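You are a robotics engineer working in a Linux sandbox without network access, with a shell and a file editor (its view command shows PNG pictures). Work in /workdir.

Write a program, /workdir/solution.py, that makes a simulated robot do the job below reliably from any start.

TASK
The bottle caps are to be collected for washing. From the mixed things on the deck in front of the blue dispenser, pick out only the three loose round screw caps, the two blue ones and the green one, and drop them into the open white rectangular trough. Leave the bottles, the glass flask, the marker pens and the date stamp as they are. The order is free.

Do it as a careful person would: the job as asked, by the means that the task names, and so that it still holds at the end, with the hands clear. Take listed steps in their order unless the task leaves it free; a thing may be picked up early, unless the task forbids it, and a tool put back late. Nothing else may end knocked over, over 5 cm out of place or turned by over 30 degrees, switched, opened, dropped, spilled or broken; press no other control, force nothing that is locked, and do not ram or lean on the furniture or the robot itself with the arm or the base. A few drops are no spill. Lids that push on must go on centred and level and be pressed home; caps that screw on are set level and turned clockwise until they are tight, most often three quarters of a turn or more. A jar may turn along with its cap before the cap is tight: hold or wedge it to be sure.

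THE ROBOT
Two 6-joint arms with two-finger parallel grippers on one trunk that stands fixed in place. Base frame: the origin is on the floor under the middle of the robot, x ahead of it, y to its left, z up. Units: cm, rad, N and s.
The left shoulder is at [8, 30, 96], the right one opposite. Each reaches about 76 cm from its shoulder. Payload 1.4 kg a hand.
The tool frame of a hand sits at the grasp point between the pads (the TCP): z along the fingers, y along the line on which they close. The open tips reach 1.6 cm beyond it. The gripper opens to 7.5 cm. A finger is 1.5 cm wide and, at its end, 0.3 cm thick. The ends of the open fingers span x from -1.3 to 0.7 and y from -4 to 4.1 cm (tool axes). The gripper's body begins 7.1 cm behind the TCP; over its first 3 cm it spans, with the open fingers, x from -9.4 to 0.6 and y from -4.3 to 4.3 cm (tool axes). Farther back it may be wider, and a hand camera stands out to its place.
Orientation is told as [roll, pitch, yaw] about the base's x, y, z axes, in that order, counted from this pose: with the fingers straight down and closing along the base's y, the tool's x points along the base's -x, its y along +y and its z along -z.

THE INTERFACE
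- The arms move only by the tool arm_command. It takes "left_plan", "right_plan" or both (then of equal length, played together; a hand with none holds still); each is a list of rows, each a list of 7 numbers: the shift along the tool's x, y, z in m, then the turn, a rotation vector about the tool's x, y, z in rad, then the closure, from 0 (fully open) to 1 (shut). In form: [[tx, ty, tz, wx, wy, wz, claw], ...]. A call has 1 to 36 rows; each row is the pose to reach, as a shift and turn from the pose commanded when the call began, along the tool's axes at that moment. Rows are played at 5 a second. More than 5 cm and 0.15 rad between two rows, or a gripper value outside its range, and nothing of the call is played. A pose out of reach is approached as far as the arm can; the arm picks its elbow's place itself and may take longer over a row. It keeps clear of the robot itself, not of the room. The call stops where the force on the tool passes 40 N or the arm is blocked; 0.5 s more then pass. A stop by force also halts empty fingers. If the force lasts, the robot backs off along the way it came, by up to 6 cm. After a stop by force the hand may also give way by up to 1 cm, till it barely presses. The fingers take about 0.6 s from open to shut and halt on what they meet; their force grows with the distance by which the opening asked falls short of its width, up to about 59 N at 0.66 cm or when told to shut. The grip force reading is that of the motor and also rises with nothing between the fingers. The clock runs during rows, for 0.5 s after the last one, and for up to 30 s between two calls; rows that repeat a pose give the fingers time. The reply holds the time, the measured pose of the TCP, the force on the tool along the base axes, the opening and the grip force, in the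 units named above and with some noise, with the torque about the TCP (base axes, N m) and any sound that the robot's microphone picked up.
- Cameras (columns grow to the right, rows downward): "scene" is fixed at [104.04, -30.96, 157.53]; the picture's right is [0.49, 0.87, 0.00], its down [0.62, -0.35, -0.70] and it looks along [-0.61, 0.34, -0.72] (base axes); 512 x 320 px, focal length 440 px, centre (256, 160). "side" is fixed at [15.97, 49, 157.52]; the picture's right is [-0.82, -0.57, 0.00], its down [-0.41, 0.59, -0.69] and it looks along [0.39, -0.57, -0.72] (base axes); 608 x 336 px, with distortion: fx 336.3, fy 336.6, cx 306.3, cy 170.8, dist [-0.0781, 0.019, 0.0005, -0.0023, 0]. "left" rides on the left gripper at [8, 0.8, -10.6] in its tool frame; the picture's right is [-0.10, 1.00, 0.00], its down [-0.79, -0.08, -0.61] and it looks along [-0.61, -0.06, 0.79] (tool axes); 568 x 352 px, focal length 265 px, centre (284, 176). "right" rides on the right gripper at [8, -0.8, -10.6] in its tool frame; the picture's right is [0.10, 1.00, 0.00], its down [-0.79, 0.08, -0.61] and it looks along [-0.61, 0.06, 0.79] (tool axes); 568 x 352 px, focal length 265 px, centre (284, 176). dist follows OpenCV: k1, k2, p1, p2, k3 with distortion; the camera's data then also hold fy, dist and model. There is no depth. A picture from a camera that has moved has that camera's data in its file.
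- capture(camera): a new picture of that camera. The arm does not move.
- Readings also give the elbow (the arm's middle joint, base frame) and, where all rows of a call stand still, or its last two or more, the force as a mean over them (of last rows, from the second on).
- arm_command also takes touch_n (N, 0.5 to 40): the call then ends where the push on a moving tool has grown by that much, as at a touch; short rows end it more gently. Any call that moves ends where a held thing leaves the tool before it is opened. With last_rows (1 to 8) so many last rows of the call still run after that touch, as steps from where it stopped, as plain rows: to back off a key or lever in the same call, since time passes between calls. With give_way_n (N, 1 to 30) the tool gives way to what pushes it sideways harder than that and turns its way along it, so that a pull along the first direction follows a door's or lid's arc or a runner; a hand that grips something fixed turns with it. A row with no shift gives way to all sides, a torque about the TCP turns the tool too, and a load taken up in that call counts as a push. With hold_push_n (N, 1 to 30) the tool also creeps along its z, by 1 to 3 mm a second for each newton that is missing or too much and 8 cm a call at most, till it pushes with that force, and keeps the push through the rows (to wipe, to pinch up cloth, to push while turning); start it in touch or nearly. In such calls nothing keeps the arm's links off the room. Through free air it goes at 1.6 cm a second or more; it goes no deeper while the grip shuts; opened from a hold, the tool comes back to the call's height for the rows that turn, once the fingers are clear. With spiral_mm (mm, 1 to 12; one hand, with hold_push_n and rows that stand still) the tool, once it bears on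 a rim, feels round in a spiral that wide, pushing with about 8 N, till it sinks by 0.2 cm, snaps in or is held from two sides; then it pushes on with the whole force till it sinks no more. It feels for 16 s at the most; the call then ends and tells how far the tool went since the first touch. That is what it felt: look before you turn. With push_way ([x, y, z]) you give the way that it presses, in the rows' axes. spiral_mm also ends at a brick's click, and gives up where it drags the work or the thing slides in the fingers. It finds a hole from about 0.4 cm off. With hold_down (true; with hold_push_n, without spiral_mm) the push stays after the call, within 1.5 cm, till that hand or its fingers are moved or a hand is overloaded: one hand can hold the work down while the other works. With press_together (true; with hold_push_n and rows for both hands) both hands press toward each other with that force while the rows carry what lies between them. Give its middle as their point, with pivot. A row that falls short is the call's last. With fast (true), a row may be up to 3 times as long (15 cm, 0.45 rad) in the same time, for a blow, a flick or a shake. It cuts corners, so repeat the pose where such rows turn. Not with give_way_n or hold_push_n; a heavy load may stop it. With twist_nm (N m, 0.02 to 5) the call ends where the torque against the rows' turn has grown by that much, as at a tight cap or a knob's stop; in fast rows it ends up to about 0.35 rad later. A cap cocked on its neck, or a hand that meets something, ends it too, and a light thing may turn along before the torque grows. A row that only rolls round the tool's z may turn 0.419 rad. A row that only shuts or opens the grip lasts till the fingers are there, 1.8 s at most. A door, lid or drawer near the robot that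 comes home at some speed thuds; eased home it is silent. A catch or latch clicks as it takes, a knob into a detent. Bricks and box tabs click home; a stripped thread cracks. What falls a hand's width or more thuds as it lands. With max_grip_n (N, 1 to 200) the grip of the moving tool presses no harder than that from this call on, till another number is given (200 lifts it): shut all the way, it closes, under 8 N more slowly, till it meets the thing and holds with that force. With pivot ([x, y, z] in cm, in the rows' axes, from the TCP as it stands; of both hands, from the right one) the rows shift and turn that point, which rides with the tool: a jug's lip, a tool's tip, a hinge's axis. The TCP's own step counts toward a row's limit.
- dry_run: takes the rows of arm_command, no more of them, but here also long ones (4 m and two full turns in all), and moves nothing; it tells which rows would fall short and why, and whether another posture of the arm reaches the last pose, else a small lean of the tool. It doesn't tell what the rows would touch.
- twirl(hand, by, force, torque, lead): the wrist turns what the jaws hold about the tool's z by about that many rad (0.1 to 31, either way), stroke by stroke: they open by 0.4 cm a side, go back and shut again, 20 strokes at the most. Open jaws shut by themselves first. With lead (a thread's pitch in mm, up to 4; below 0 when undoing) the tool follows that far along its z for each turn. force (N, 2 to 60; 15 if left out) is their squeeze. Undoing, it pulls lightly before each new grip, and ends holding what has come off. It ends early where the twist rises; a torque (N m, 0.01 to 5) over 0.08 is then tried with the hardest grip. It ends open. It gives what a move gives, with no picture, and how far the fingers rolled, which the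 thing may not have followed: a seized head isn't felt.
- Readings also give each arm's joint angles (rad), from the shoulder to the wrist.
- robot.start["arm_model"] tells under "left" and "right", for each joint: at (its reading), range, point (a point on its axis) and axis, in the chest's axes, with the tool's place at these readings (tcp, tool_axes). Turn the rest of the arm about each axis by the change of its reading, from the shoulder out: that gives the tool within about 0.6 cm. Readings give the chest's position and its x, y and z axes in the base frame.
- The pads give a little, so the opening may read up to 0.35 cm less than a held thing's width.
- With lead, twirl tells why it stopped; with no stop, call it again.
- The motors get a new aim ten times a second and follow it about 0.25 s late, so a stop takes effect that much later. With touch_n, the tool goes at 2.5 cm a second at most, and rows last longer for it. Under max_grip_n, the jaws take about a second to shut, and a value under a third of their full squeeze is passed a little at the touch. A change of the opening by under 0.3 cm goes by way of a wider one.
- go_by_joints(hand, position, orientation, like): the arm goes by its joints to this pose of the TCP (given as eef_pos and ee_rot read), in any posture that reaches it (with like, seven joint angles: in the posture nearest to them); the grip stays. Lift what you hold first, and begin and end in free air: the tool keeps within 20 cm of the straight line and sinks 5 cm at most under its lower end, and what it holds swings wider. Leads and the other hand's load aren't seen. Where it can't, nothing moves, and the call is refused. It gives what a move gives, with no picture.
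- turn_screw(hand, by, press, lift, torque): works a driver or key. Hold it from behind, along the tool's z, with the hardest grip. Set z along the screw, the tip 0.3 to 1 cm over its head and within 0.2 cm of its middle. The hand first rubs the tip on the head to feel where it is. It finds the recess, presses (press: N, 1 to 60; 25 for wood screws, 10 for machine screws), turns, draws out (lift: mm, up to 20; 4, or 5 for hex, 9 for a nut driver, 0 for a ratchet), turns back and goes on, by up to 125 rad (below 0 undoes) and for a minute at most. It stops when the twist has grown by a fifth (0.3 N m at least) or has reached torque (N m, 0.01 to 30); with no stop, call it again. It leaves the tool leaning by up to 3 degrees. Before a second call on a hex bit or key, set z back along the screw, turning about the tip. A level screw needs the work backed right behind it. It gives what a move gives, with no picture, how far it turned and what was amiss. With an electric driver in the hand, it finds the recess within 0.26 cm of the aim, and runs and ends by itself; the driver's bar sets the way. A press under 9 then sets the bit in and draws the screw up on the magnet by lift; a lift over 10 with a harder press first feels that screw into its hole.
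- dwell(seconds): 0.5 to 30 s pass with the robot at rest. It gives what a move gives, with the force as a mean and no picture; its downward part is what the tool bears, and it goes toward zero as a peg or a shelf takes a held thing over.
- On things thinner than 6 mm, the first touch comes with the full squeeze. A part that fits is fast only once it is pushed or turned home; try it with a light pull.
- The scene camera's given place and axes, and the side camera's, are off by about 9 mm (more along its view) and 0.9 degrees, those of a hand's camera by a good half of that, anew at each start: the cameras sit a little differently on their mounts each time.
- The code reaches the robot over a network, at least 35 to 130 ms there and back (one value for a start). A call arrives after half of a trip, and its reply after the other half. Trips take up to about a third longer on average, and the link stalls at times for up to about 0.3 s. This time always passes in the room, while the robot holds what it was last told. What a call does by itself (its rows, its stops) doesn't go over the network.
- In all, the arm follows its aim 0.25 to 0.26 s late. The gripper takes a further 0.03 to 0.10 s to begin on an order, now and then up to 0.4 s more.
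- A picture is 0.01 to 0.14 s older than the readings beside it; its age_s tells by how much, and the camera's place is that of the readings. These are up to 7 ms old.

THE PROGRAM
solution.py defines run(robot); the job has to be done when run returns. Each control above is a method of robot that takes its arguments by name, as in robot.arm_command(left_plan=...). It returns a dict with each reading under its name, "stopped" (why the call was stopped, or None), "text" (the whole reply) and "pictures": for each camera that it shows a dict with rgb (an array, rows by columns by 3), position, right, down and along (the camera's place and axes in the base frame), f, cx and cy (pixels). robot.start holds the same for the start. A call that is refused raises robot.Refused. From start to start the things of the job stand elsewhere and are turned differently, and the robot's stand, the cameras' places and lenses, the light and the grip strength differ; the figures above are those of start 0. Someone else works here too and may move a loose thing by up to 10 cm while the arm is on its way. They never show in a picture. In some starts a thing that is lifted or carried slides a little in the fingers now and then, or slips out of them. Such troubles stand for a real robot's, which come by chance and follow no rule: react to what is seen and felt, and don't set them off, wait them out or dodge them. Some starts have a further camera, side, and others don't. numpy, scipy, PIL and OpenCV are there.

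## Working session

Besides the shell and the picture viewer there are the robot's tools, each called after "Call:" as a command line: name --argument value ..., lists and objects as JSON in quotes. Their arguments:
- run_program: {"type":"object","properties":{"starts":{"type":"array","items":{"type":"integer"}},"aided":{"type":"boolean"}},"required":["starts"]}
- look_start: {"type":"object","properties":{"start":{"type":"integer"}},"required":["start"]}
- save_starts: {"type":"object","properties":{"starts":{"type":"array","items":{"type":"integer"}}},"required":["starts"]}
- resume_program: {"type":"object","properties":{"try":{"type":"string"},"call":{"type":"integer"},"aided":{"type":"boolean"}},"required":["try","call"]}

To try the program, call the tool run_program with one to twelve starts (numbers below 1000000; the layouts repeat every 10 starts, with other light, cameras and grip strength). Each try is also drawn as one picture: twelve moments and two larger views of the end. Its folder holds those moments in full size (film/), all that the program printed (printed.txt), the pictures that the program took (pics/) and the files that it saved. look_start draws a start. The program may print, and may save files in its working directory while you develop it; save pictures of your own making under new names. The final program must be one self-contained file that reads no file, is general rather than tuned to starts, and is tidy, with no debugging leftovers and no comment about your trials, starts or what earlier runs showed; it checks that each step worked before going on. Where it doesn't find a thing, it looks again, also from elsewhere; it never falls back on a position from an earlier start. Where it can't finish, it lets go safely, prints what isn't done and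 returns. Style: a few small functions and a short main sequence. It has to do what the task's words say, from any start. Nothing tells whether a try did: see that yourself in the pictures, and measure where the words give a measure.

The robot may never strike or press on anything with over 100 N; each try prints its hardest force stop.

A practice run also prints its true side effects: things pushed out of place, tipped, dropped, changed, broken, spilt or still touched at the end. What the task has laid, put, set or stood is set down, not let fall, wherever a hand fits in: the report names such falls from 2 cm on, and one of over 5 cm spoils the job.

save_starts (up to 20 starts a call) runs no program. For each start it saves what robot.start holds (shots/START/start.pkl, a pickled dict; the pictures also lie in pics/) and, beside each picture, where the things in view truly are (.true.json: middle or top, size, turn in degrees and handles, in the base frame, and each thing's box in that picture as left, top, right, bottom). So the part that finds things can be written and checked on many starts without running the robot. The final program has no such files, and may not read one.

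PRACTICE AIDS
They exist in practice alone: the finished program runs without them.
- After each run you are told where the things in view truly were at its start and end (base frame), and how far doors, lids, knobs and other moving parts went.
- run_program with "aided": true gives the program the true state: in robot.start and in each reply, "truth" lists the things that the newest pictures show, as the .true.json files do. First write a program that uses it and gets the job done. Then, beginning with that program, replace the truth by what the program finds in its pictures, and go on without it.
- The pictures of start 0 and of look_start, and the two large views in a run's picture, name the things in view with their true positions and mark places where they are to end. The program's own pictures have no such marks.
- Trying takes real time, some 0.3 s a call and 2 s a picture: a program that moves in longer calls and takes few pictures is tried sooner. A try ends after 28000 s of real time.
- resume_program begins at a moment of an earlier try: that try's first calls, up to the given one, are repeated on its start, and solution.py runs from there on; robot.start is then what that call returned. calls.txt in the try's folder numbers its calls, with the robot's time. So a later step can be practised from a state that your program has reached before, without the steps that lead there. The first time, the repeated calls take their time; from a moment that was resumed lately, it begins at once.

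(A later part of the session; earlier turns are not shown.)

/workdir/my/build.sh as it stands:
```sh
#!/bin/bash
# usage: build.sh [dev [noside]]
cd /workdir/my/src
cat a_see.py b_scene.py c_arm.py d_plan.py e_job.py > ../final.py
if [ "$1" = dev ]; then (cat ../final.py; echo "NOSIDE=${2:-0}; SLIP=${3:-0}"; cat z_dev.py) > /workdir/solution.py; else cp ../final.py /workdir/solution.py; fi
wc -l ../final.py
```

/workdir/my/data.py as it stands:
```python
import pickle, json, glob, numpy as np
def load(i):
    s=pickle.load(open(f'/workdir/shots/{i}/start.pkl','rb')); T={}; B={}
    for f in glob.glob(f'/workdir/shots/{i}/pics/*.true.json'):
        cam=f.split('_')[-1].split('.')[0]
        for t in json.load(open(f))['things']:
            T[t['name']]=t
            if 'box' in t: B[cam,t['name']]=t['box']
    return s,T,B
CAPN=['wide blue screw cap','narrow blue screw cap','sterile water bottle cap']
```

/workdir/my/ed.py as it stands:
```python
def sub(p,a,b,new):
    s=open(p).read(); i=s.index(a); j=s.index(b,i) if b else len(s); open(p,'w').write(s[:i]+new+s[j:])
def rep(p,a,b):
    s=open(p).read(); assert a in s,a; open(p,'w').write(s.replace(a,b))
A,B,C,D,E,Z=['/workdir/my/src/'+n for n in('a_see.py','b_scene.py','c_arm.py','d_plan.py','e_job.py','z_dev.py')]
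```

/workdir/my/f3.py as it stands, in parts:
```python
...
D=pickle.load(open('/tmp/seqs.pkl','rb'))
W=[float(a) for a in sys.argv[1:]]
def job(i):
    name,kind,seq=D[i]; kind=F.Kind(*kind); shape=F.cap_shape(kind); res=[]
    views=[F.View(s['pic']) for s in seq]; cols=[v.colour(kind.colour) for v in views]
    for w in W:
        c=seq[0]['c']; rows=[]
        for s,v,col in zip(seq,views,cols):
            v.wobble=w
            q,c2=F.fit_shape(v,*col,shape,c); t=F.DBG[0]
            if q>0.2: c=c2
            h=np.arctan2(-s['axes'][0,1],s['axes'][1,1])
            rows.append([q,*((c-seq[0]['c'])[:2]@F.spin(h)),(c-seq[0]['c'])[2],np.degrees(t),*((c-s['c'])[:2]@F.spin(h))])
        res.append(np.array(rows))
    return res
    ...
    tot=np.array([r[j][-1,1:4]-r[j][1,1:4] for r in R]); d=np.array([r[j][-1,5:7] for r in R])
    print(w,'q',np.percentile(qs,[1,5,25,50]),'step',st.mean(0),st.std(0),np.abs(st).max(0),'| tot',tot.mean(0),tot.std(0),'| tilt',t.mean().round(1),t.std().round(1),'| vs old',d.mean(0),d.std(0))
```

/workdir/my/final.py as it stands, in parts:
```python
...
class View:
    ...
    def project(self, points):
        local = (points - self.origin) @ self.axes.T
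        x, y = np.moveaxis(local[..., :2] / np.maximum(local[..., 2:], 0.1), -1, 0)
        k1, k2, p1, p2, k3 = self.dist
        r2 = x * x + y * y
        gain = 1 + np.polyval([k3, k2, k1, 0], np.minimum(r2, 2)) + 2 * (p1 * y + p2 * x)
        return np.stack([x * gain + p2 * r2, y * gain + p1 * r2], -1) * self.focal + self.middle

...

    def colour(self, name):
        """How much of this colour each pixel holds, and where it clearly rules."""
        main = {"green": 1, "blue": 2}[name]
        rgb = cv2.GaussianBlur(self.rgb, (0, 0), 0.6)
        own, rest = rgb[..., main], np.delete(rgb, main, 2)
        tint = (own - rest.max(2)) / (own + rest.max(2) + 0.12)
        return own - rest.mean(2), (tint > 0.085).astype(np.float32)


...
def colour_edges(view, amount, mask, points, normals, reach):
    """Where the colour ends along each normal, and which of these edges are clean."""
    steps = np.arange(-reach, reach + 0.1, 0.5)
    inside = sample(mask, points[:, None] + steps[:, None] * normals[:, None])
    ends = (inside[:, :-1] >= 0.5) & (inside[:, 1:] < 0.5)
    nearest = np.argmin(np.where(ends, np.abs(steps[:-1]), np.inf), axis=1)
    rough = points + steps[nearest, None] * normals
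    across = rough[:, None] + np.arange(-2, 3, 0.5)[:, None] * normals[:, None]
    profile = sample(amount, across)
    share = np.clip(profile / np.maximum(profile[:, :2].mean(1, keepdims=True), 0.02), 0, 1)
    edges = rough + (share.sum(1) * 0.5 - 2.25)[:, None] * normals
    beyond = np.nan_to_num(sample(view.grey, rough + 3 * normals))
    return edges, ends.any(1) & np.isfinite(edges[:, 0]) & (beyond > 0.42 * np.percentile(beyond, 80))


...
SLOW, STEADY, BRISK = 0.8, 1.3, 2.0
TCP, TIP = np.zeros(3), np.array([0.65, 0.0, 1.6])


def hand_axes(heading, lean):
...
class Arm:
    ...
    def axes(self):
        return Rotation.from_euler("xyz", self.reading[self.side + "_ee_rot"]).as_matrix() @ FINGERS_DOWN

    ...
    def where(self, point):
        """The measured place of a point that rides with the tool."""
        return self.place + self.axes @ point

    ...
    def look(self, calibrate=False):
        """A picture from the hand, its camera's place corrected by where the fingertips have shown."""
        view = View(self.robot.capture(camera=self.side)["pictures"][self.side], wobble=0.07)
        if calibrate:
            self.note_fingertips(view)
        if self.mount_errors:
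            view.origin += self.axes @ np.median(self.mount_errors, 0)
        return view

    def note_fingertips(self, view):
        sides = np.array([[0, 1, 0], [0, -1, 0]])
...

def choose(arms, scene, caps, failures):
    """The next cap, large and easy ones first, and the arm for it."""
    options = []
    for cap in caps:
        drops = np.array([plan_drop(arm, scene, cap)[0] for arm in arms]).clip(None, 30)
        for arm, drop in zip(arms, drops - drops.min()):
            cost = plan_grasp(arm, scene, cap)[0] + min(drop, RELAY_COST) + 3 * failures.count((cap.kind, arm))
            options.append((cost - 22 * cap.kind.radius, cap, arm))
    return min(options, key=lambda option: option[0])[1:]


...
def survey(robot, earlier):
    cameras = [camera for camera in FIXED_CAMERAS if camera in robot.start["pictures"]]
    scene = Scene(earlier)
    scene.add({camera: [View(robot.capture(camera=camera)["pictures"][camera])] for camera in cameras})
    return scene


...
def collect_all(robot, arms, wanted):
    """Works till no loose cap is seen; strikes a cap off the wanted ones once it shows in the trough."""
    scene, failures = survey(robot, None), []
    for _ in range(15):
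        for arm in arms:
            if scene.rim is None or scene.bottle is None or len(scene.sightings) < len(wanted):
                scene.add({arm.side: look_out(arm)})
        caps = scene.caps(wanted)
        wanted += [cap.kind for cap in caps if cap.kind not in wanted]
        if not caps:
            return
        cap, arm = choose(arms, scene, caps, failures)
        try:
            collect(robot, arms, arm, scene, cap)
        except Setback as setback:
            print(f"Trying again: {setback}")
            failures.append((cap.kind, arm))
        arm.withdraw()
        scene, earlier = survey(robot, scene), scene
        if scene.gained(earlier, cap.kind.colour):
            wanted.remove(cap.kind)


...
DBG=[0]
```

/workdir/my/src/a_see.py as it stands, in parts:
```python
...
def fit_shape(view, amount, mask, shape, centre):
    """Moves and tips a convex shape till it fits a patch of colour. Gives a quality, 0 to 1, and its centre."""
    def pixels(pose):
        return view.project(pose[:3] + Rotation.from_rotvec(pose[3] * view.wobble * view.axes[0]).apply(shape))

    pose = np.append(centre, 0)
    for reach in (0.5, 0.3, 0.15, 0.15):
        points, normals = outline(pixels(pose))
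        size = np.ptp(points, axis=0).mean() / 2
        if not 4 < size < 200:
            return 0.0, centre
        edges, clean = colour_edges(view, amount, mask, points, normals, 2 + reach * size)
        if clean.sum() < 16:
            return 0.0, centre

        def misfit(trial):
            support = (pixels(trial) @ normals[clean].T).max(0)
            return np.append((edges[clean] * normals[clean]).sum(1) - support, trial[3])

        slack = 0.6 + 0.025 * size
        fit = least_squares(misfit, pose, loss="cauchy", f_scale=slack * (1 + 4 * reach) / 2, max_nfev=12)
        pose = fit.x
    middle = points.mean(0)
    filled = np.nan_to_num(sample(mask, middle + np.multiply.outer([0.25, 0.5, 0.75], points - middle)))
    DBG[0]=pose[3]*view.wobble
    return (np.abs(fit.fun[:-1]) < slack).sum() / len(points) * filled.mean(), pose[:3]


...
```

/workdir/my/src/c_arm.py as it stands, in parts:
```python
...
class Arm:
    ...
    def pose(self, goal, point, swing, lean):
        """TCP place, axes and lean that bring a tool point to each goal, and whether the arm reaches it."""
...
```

View /workdir/my/a.png

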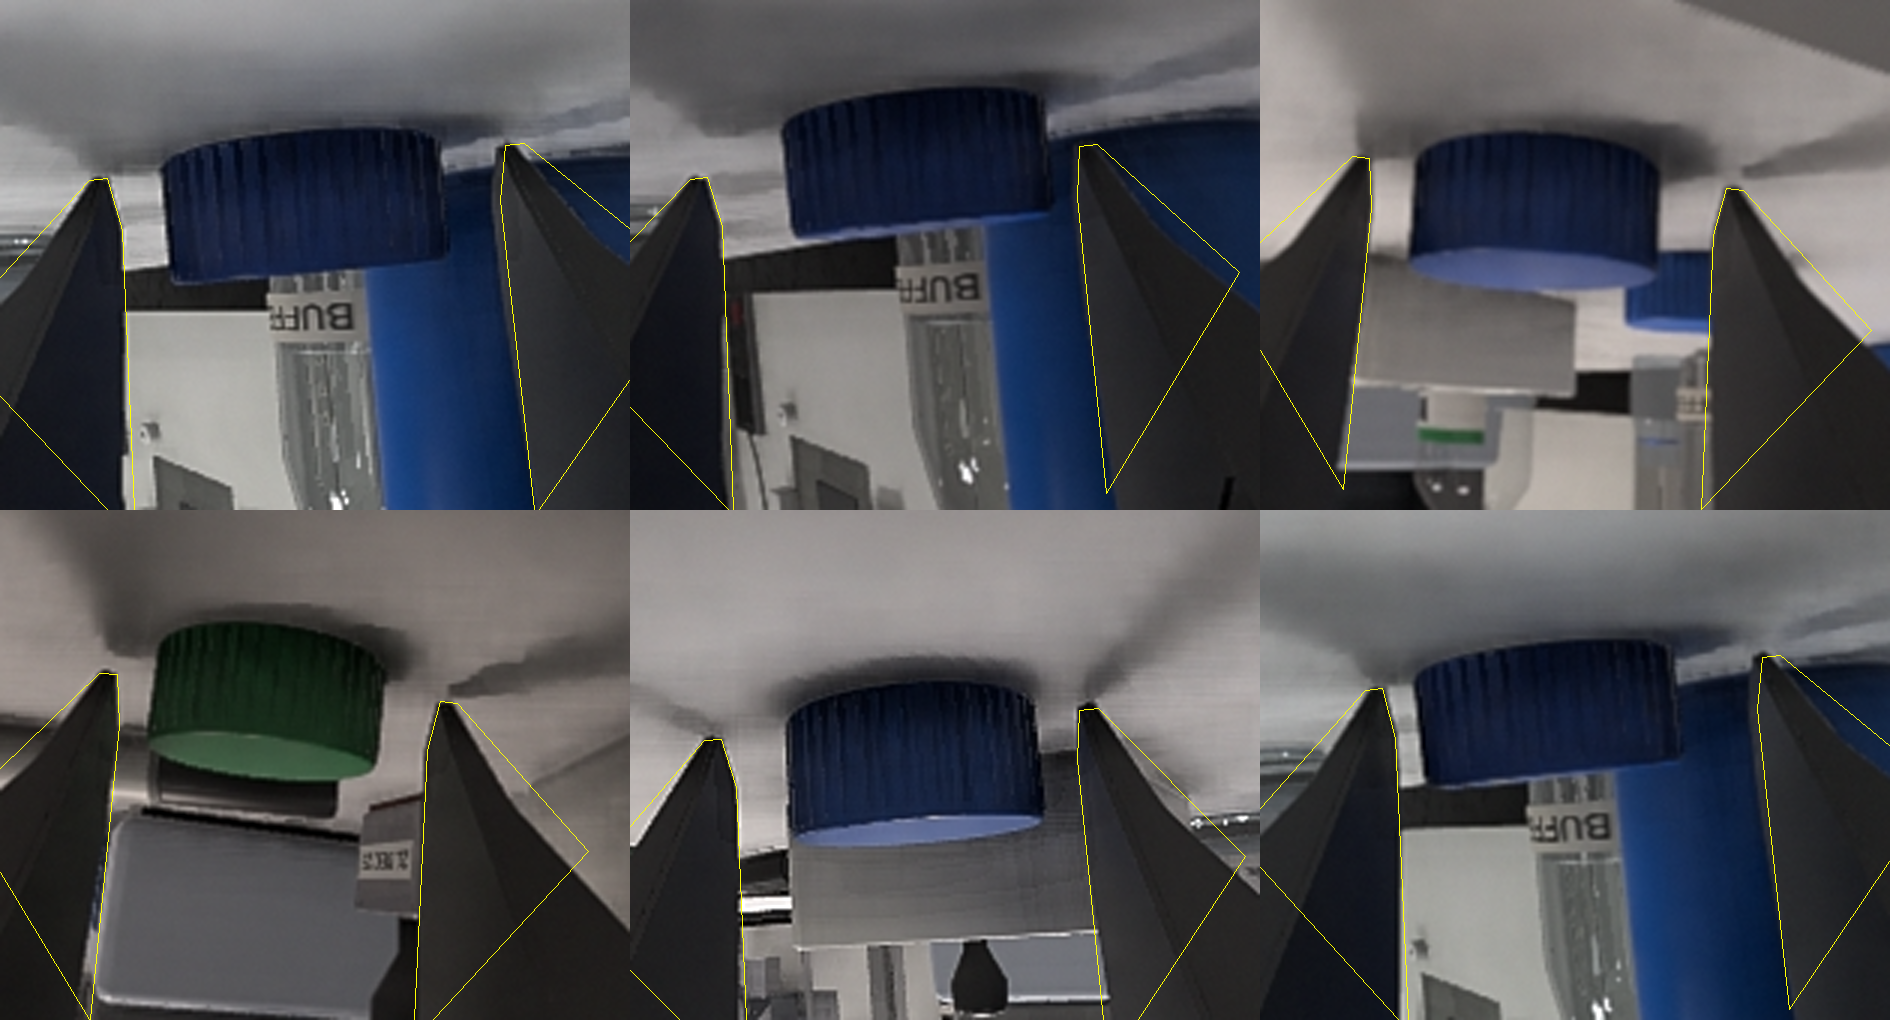

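```bash
cd /workdir/my; python3 - <<'EOF'
from ed import *
rep(A,'''    def colour(self, name):''','''    def black_out(self, points):
        """Marks what a convex body hides."""
        cv2.fillConvexPoly(self.grey, cv2.convexHull(np.rint(self.project(points)).astype(np.int32)), 0)

    def colour(self, name):''')
rep(A,'(beyond > 0.42 * np.percentile','(beyond > DARK[0] * np.percentile')
rep(C,'return self.place + self.axes @ point','return self.place + point @ self.axes.T')
rep(C,'''wobble=0.07)''','''wobble=0.04)''')
rep(C,'''            view.origin += self.axes @ np.median(self.mount_errors, 0)
''','''            view.origin += self.axes @ np.median(self.mount_errors, 0)
        for side in (1, -1):
            view.black_out(self.where((FINGER + [0, self.opening / 2, 0]) * [1, side, 1]))
''')
rep(C,'''TCP, TIP = np.zeros(3), np.array([0.65, 0.0, 1.6])
''','''TCP, TIP = np.zeros(3), np.array([0.65, 0.0, 1.6])
FINGER = np.array([[0.65, 0, 1.6], [-0.4, 0, 1.6], [0.65, 0.3, 1.6], [0.65, 1.3, -2], [-4, 0, -2]])
''')
s=open('f3.py').read()
s=s.replace("W=[float(a) for a in sys.argv[1:]]","W=[eval(a) for a in sys.argv[1:]]")
s=s.replace("            v.wobble=w\n","""            v.wobble,blk,F.DARK[0]=w; v.grey=v.rgb.mean(2)
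            if blk:
                for side in (1,-1): v.black_out(s['place']+((F.FINGER+[0,s['opening']/2,0])*[1,side,1])@s['axes'].T)
""")
s=s.replace("    print(w,'q'","    print(np.percentile([np.abs(np.diff(r[j][2:,1])).max() for r in R],[50,90,95,98,99,100]),end=' ')\n    print(w,'q'")
open('f3.py','w').write(s)
EOF
./build.sh dev > /dev/null; echo "DBG=[0]; DARK=[0.42]" >> final.py; python3 f3.py "(0.04,0,0.42)" "(0.04,1,0.42)" "(0.04,1,0.25)" "(0.04,1,0.05)"; python3 - <<'EOF'
import pickle,numpy as np
np.set_printoptions(precision=2,suppress=True,linewidth=200)
W,N,R=pickle.load(open('/tmp/f3.pkl','rb'))
for i in (55,102,201,68,181):
    for j,w in enumerate(W): print(i,w,R[i][j][:,1],'q',R[i][j][:,0])
EOF
```

```text
[0.09 0.23 0.3  0.51 0.63 1.16] (0.04, 0, 0.42) q [0.42 0.48 0.58 0.67] step [-0.01  0.03  0.01] [0.14 0.11 0.07] [1.16 0.62 0.5 ] | tot [-0.14  0.11  0.05] [0.22 0.28 0.18] | tilt -1.3 1.8 | vs old [0.05 0.  ] [0.19 0.03]
[0.09 0.23 0.3  0.47 0.63 1.23] (0.04, 1, 0.42) q [0.42 0.48 0.58 0.67] step [-0.    0.03  0.01] [0.13 0.11 0.07] [1.23 0.64 0.5 ] | tot [-0.13  0.11  0.05] [0.24 0.28 0.18] | tilt -1.3 1.8 | vs old [ 0.06 -0.  ] [0.16 0.02]
[0.09 0.24 0.31 0.42 0.55 1.41] (0.04, 1, 0.25) q [0.62 0.71 0.77 0.9 ] step [-0.01  0.03  0.02] [0.14 0.11 0.07] [1.41 0.68 0.51] | tot [-0.13  0.11  0.06] [0.24 0.28 0.18] | tilt -1.3 1.7 | vs old [0.05 0.  ] [0.16 0.02]
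[0.09 0.24 0.32 0.41 0.58 1.41] (0.04, 1, 0.05) q [0.71 0.77 0.9  0.96] step [-0.    0.03  0.01] [0.14 0.11 0.07] [1.41 0.68 0.51] | tot [-0.14  0.11  0.06] [0.24 0.29 0.18] | tilt -1.5 1.7 | vs old [0.05 0.  ] [0.16 0.02]
55 (0.04, 0, 0.42) [-0.17  0.1   0.14  0.33  1.26  1.7   0.59 -0.2  -0.14] q [0.94 0.88 0.81 0.69 0.65 0.6  0.56 0.54 0.52]
55 (0.04, 1, 0.42) [-0.17  0.1   0.14  0.33  1.31  1.67  1.67  1.68  1.74] q [0.94 0.88 0.81 0.69 0.65 0.65 0.58 0.58 0.58]
55 (0.04, 1, 0.25) [-0.17  0.1   0.14  0.15  1.16  1.61  1.26  1.63  1.72] q [0.94 0.88 0.83 0.77 0.71 0.71 0.67 0.73 0.69]
55 (0.04, 1, 0.05) [-0.17  0.1   0.14  0.15  1.23  1.69  1.18  1.49  1.68] q [0.94 0.88 0.83 0.77 0.73 0.75 0.69 0.73 0.71]
102 (0.04, 0, 0.42) [-0.12  0.28  0.37  0.75  0.19  0.56] q [1.   0.88 0.77 0.6  0.6  0.56]
102 (0.04, 1, 0.42) [-0.12  0.28  0.37  0.82  1.07  0.9 ] q [1.   0.88 0.77 0.62 0.67 0.62]
102 (0.04, 1, 0.25) [-0.12  0.28  0.35  0.76  1.06  0.88] q [1.   0.88 0.83 0.71 0.75 0.77]
102 (0.04, 1, 0.05) [-0.12  0.28  0.35  0.75  1.07  0.91] q [1.   0.88 0.83 0.77 0.75 0.77]
201 (0.04, 0, 0.42) [-0.28  0.04  0.16 -0.05  1.11  0.96] q [0.94 0.88 0.77 0.58 0.62 0.62]
201 (0.04, 1, 0.42) [-0.28  0.04  0.16 -0.05  1.18  0.95] q [0.94 0.88 0.77 0.58 0.6  0.62]
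201 (0.04, 1, 0.25) [-0.28  0.04  0.15 -0.29  1.12  0.92] q [0.94 0.88 0.83 0.67 0.71 0.75]
201 (0.04, 1, 0.05) [-0.28  0.04  0.15 -0.29  1.12  0.92] q [0.94 0.88 0.83 0.69 0.71 0.75]
68 (0.04, 0, 0.42) [ 0.08 -0.4  -0.59 -0.87 -0.81 -0.86] q [0.77 0.67 0.52 0.44 0.38 0.35]
68 (0.04, 1, 0.42) [ 0.08 -0.4  -0.59 -0.87 -0.81 -0.86] q [0.77 0.67 0.52 0.44 0.38 0.35]
68 (0.04, 1, 0.25) [ 0.11 -0.33 -0.62 -0.87 -0.81 -0.85] q [0.85 0.92 0.83 0.71 0.75 0.67]
68 (0.04, 1, 0.05) [ 0.16 -0.34 -0.59 -0.83 -0.78 -0.83] q [1.   1.   1.   0.98 0.98 0.96]
181 (0.04, 0, 0.42) [ 0.02 -0.14 -0.23 -0.29 -0.33 -0.28] q [1.   0.98 0.83 0.54 0.48 0.4 ]
181 (0.04, 1, 0.42) [ 0.02 -0.14 -0.23 -0.29 -0.33 -0.28] q [1.   0.98 0.83 0.54 0.48 0.4 ]
181 (0.04, 1, 0.25) [ 0.02 -0.16 -0.24 -0.28 -0.33 -0.29] q [1.   1.   1.   0.79 0.75 0.77]
181 (0.04, 1, 0.05) [ 0.02 -0.16 -0.24 -0.28 -0.33 -0.29] q [1.   1.   1.   0.79 0.75 0.77]
```

```bash
cd /workdir/my; cat r3.py r5.py
```

```text
import sys; sys.path.insert(0,'my')
from data import *
from final import *
from multiprocessing import Pool
np.set_printoptions(precision=2,suppress=True)
def one(a):
    i,cams=a
    s,T,B=load(i); sc=Scene(); sc.add({c:[View(s['pictures'][c])] for c in cams})
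    if sc.rim is None: return (i,cams,'norim')
    t=T['white reagent trough']; off=np.array(t['centre'][:2])-sc.rim[:2]
    caps=sc.caps(list(KINDS)); err=[np.linalg.norm(c.centre[:2]+off-T[CAPN[KINDS.index(c.kind)]]['centre'][:2]) for c in caps]
    be=np.linalg.norm(sc.bottle[:2]+off-T['blue bottle']['centre'][:2]) if sc.bottle is not None else 99
    return (i,cams,list(sc.offsets),round(float(sc.known.score),2),round(float(np.linalg.norm(off)),1),len(caps),round(float(max(err,default=0)),1),round(float(be),1))
for cams in (('scene','side'),('scene',)):
    R=Pool(2).map(one,[(i,cams) for i in range(80)])
    print(cams,[r for r in R if len(r)<4 or r[2]!=list(cams) or r[5]!=3 or r[6]>1 or r[7]>1.5 or r[4]>3])
    print(np.percentile([r[3:] for r in R if len(r)>4],[0,5,50,95,100],axis=0))
import sys,pickle,glob; sys.path.insert(0,'my')
from final import *
from multiprocessing import Pool
np.set_printoptions(precision=2,suppress=True)
def one(p):
    L=pickle.load(open(p,'rb')); sc=None; out=[]; i=0; n=0
    while i<len(L):
        l=L[i]
        if l['cam']!='scene': i+=1; continue
        grp=[l]+([L[i+1]] if i+1<len(L) and L[i+1]['cam']=='side' else [])
        if l['tag']=='survey':
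            sc=Scene(sc); sc.add({g['cam']:[View(g['pic'])] for g in grp})
        else:
            vs=[]
            for g in grp:
                if g['cam'] in sc.offsets: v=View(g['pic']); v.origin+=sc.offsets[g['cam']]; vs.append(v)
            old=sc.known; fits=[find_trough(v,old) for v in vs]; seen,moved=sc.follow(vs); n+=1
            new=[sc.new_caps(v) for v in vs] if l['tag']=='approach' else []
            if moved or any(new) or not seen: out.append((p[5:-8],i,l['tag'],'seen',seen,'moved',moved,[(round(float(f.score),2),np.subtract(f.middle,old.middle),round(f.yaw-old.yaw,2)) for f in fits],new))
        i+=len(grp)
    return n,out
if __name__=='__main__':
  R=Pool(2).map(one,sorted(sum([glob.glob(f'runs/{a}*/log.pkl') for a in sys.argv[1:]],[])))
  print(sum(r[0] for r in R))
  for r in R:
    for o in r[1]: print(*o)
```

```bash
cd /workdir; export OMP_NUM_THREADS=1; for d in 0.42 0.25 0.0; do my/build.sh dev >/dev/null; echo "DBG=[0]; DARK=[$d]" >> my/final.py; echo == $d; python3 my/r3.py; done
```

```text
== 0.42
('scene', 'side') [(5, ('scene', 'side'), ['scene', 'side'], 0.9, 3.3, 3, 0.4, 0.2), (13, ('scene', 'side'), ['scene'], 0.72, 2.3, 3, 0.4, 0.3), (24, ('scene', 'side'), ['scene', 'side'], 0.73, 3.2, 3, 0.5, 0.2), (27, ('scene', 'side'), ['side', 'scene'], 0.68, 0.6, 3, 0.2, 0.4), (30, ('scene', 'side'), ['scene', 'side'], 0.93, 3.4, 3, 0.5, 0.5), (36, ('scene', 'side'), ['side', 'scene'], 0.92, 0.4, 3, 0.2, 0.9), (47, ('scene', 'side'), ['side', 'scene'], 0.86, 0.9, 3, 0.5, 0.4), (59, ('scene', 'side'), ['scene', 'side'], 0.78, 3.6, 3, 0.8, 0.1), (76, ('scene', 'side'), ['scene', 'side'], 0.69, 1.4, 3, 0.9, 1.7)]
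[[0.66 0.1  3.   0.1  0.  ]
 [0.69 0.3  3.   0.2  0.1 ]
 [0.87 1.35 3.   0.3  0.4 ]
 [0.97 2.63 3.   0.7  0.9 ]
 [0.98 3.6  3.   0.9  1.7 ]]
('scene',) [(4, ('scene',), ['scene'], 0.91, 0.7, 3, 0.4, 99.0), (5, ('scene',), ['scene'], 0.9, 3.3, 3, 0.4, 0.4), (12, ('scene',), ['scene'], 0.82, 2.4, 3, 0.7, 99.0), (16, ('scene',), ['scene'], 0.87, 1.9, 3, 0.5, 99.0), (24, ('scene',), ['scene'], 0.73, 3.2, 3, 0.5, 99.0), (27, ('scene',), ['scene'], 0.53, 1.5, 3, 0.1, 99.0), (30, ('scene',), ['scene'], 0.93, 3.4, 3, 0.5, 99.0), (50, ('scene',), ['scene'], 0.82, 1.1, 3, 0.3, 99.0), (56, ('scene',), ['scene'], 0.92, 1.0, 3, 0.2, 99.0), (58, ('scene',), ['scene'], 0.94, 1.5, 3, 0.3, 99.0), (59, ('scene',), ['scene'], 0.78, 3.6, 3, 0.8, 1.5), (76, ('scene',), ['scene'], 0.69, 1.4, 3, 0.9, 99.0)]
[[ 0.53  0.1   3.    0.1   0.1 ]
 [ 0.67  0.3   3.    0.2   0.1 ]
 [ 0.87  1.4   3.    0.3   0.5 ]
 [ 0.97  2.63  3.    0.7  99.  ]
 [ 0.98  3.6   3.    0.9  99.  ]]
== 0.25
('scene', 'side') [(5, ('scene', 'side'), ['scene', 'side'], 0.9, 3.3, 3, 0.4, 0.2), (13, ('scene', 'side'), ['scene'], 0.72, 2.3, 3, 0.4, 0.3), (24, ('scene', 'side'), ['scene', 'side'], 0.73, 3.2, 3, 0.5, 0.2), (27, ('scene', 'side'), ['side', 'scene'], 0.68, 0.6, 3, 0.2, 0.4), (30, ('scene', 'side'), ['scene', 'side'], 0.93, 3.4, 3, 0.5, 0.5), (36, ('scene', 'side'), ['side', 'scene'], 0.92, 0.4, 3, 0.2, 0.9), (47, ('scene', 'side'), ['side', 'scene'], 0.86, 0.9, 3, 0.5, 0.4), (59, ('scene', 'side'), ['scene', 'side'], 0.78, 3.6, 3, 0.8, 0.3)]
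[[0.66 0.1  3.   0.1  0.  ]
 [0.69 0.3  3.   0.2  0.1 ]
 [0.87 1.35 3.   0.3  0.4 ]
 [0.97 2.63 3.   0.7  0.9 ]
 [0.98 3.6  3.   0.9  1.5 ]]
('scene',) [(4, ('scene',), ['scene'], 0.91, 0.7, 3, 0.4, 99.0), (5, ('scene',), ['scene'], 0.9, 3.3, 3, 0.4, 0.4), (12, ('scene',), ['scene'], 0.82, 2.4, 3, 0.7, 99.0), (16, ('scene',), ['scene'], 0.87, 1.9, 3, 0.5, 99.0), (20, ('scene',), ['scene'], 0.85, 0.4, 3, 0.7, 1.8), (24, ('scene',), ['scene'], 0.73, 3.2, 3, 0.5, 99.0), (27, ('scene',), ['scene'], 0.53, 1.5, 3, 0.1, 99.0), (30, ('scene',), ['scene'], 0.93, 3.4, 3, 0.5, 99.0), (50, ('scene',), ['scene'], 0.82, 1.1, 3, 0.3, 99.0), (56, ('scene',), ['scene'], 0.92, 1.0, 3, 0.2, 99.0), (58, ('scene',), ['scene'], 0.94, 1.5, 3, 0.3, 99.0), (59, ('scene',), ['scene'], 0.78, 3.6, 3, 0.8, 2.0), (76, ('scene',), ['scene'], 0.69, 1.4, 3, 0.9, 99.0)]
[[ 0.53  0.1   3.    0.1   0.1 ]
 [ 0.67  0.3   3.    0.2   0.2 ]
 [ 0.87  1.4   3.    0.3   0.5 ]
 [ 0.97  2.63  3.    0.7  99.  ]
 [ 0.98  3.6   3.    0.9  99.  ]]
== 0.0
('scene', 'side') [(5, ('scene', 'side'), ['scene', 'side'], 0.9, 3.3, 3, 0.4, 0.2), (13, ('scene', 'side'), ['scene'], 0.72, 2.3, 3, 0.4, 0.3), (24, ('scene', 'side'), ['scene', 'side'], 0.73, 3.2, 3, 0.5, 0.2), (27, ('scene', 'side'), ['side', 'scene'], 0.68, 0.6, 3, 0.2, 0.4), (30, ('scene', 'side'), ['scene', 'side'], 0.93, 3.4, 3, 0.5, 0.5), (36, ('scene', 'side'), ['side', 'scene'], 0.92, 0.4, 3, 0.2, 0.9), (47, ('scene', 'side'), ['side', 'scene'], 0.86, 0.9, 3, 0.5, 0.4), (59, ('scene', 'side'), ['scene', 'side'], 0.78, 3.6, 3, 0.8, 0.3)]
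[[0.66 0.1  3.   0.1  0.  ]
 [0.69 0.3  3.   0.2  0.1 ]
 [0.87 1.35 3.   0.3  0.4 ]
 [0.97 2.63 3.   0.7  0.9 ]
 [0.98 3.6  3.   0.9  1.4 ]]
('scene',) [(4, ('scene',), ['scene'], 0.91, 0.7, 3, 0.4, 99.0), (5, ('scene',), ['scene'], 0.9, 3.3, 3, 0.4, 0.4), (12, ('scene',), ['scene'], 0.82, 2.4, 3, 0.7, 99.0), (16, ('scene',), ['scene'], 0.87, 1.9, 3, 0.5, 70.9), (20, ('scene',), ['scene'], 0.85, 0.4, 3, 0.7, 1.8), (24, ('scene',), ['scene'], 0.73, 3.2, 3, 0.5, 99.0), (27, ('scene',), ['scene'], 0.53, 1.5, 3, 0.1, 72.1), (30, ('scene',), ['scene'], 0.93, 3.4, 3, 0.5, 99.0), (32, ('scene',), ['scene'], 0.85, 0.3, 3, 0.1, 74.9), (50, ('scene',), ['scene'], 0.82, 1.1, 3, 0.3, 99.0), (56, ('scene',), ['scene'], 0.92, 1.0, 3, 0.2, 99.0), (58, ('scene',), ['scene'], 0.94, 1.5, 3, 0.3, 99.0), (59, ('scene',), ['scene'], 0.78, 3.6, 3, 0.8, 2.0), (76, ('scene',), ['scene'], 0.69, 1.4, 3, 0.9, 99.0)]
[[ 0.53  0.1   3.    0.1   0.1 ]
 [ 0.67  0.3   3.    0.2   0.2 ]
 [ 0.87  1.4   3.    0.3   0.5 ]
 [ 0.97  2.63  3.    0.7  99.  ]
 [ 0.98  3.6   3.    0.9  99.  ]]
```

```bash
cd /workdir/my; python3 - <<'EOF'
from ed import *
rep(A,'DARK[0]','0.25')
rep(A,'    DBG[0]=pose[3]*view.wobble\n','')
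rep(D,'def choose(arms, scene, caps, failures):','def choose(arms, scene, caps, tried):')
rep(D,'3 * failures.count((cap.kind, arm))','2 * tried.count((cap.kind, arm))')
rep(E,'scene, failures = survey(robot, None), []','scene, tried = survey(robot, None), []')
rep(E,'''        cap, arm = choose(arms, scene, caps, failures)
''','''        cap, arm = choose(arms, scene, caps, tried)
        tried.append((cap.kind, arm))
''')
rep(E,'''            failures.append((cap.kind, arm))
''','')
EOF
./build.sh dev; cd ..; OMP_NUM_THREADS=1 python3 my/r5.py 018 020 023 | cut -c1-250
```

```text
883 ../final.py
197
020_start16 30 sight_trough seen False moved False [(0.47, array([0.12, 0.22]), np.float64(-0.02))] []
020_start27 4 approach seen False moved False [(0.45, array([0.54, 0.32]), np.float64(0.0))] [[]]
020_start27 17 approach seen False moved False [(0.45, array([0.87, 0.5 ]), np.float64(0.0))] [[]]
020_start27 30 sight_trough seen False moved False [(0.47, array([0.55, 0.56]), np.float64(-0.05))] []
```

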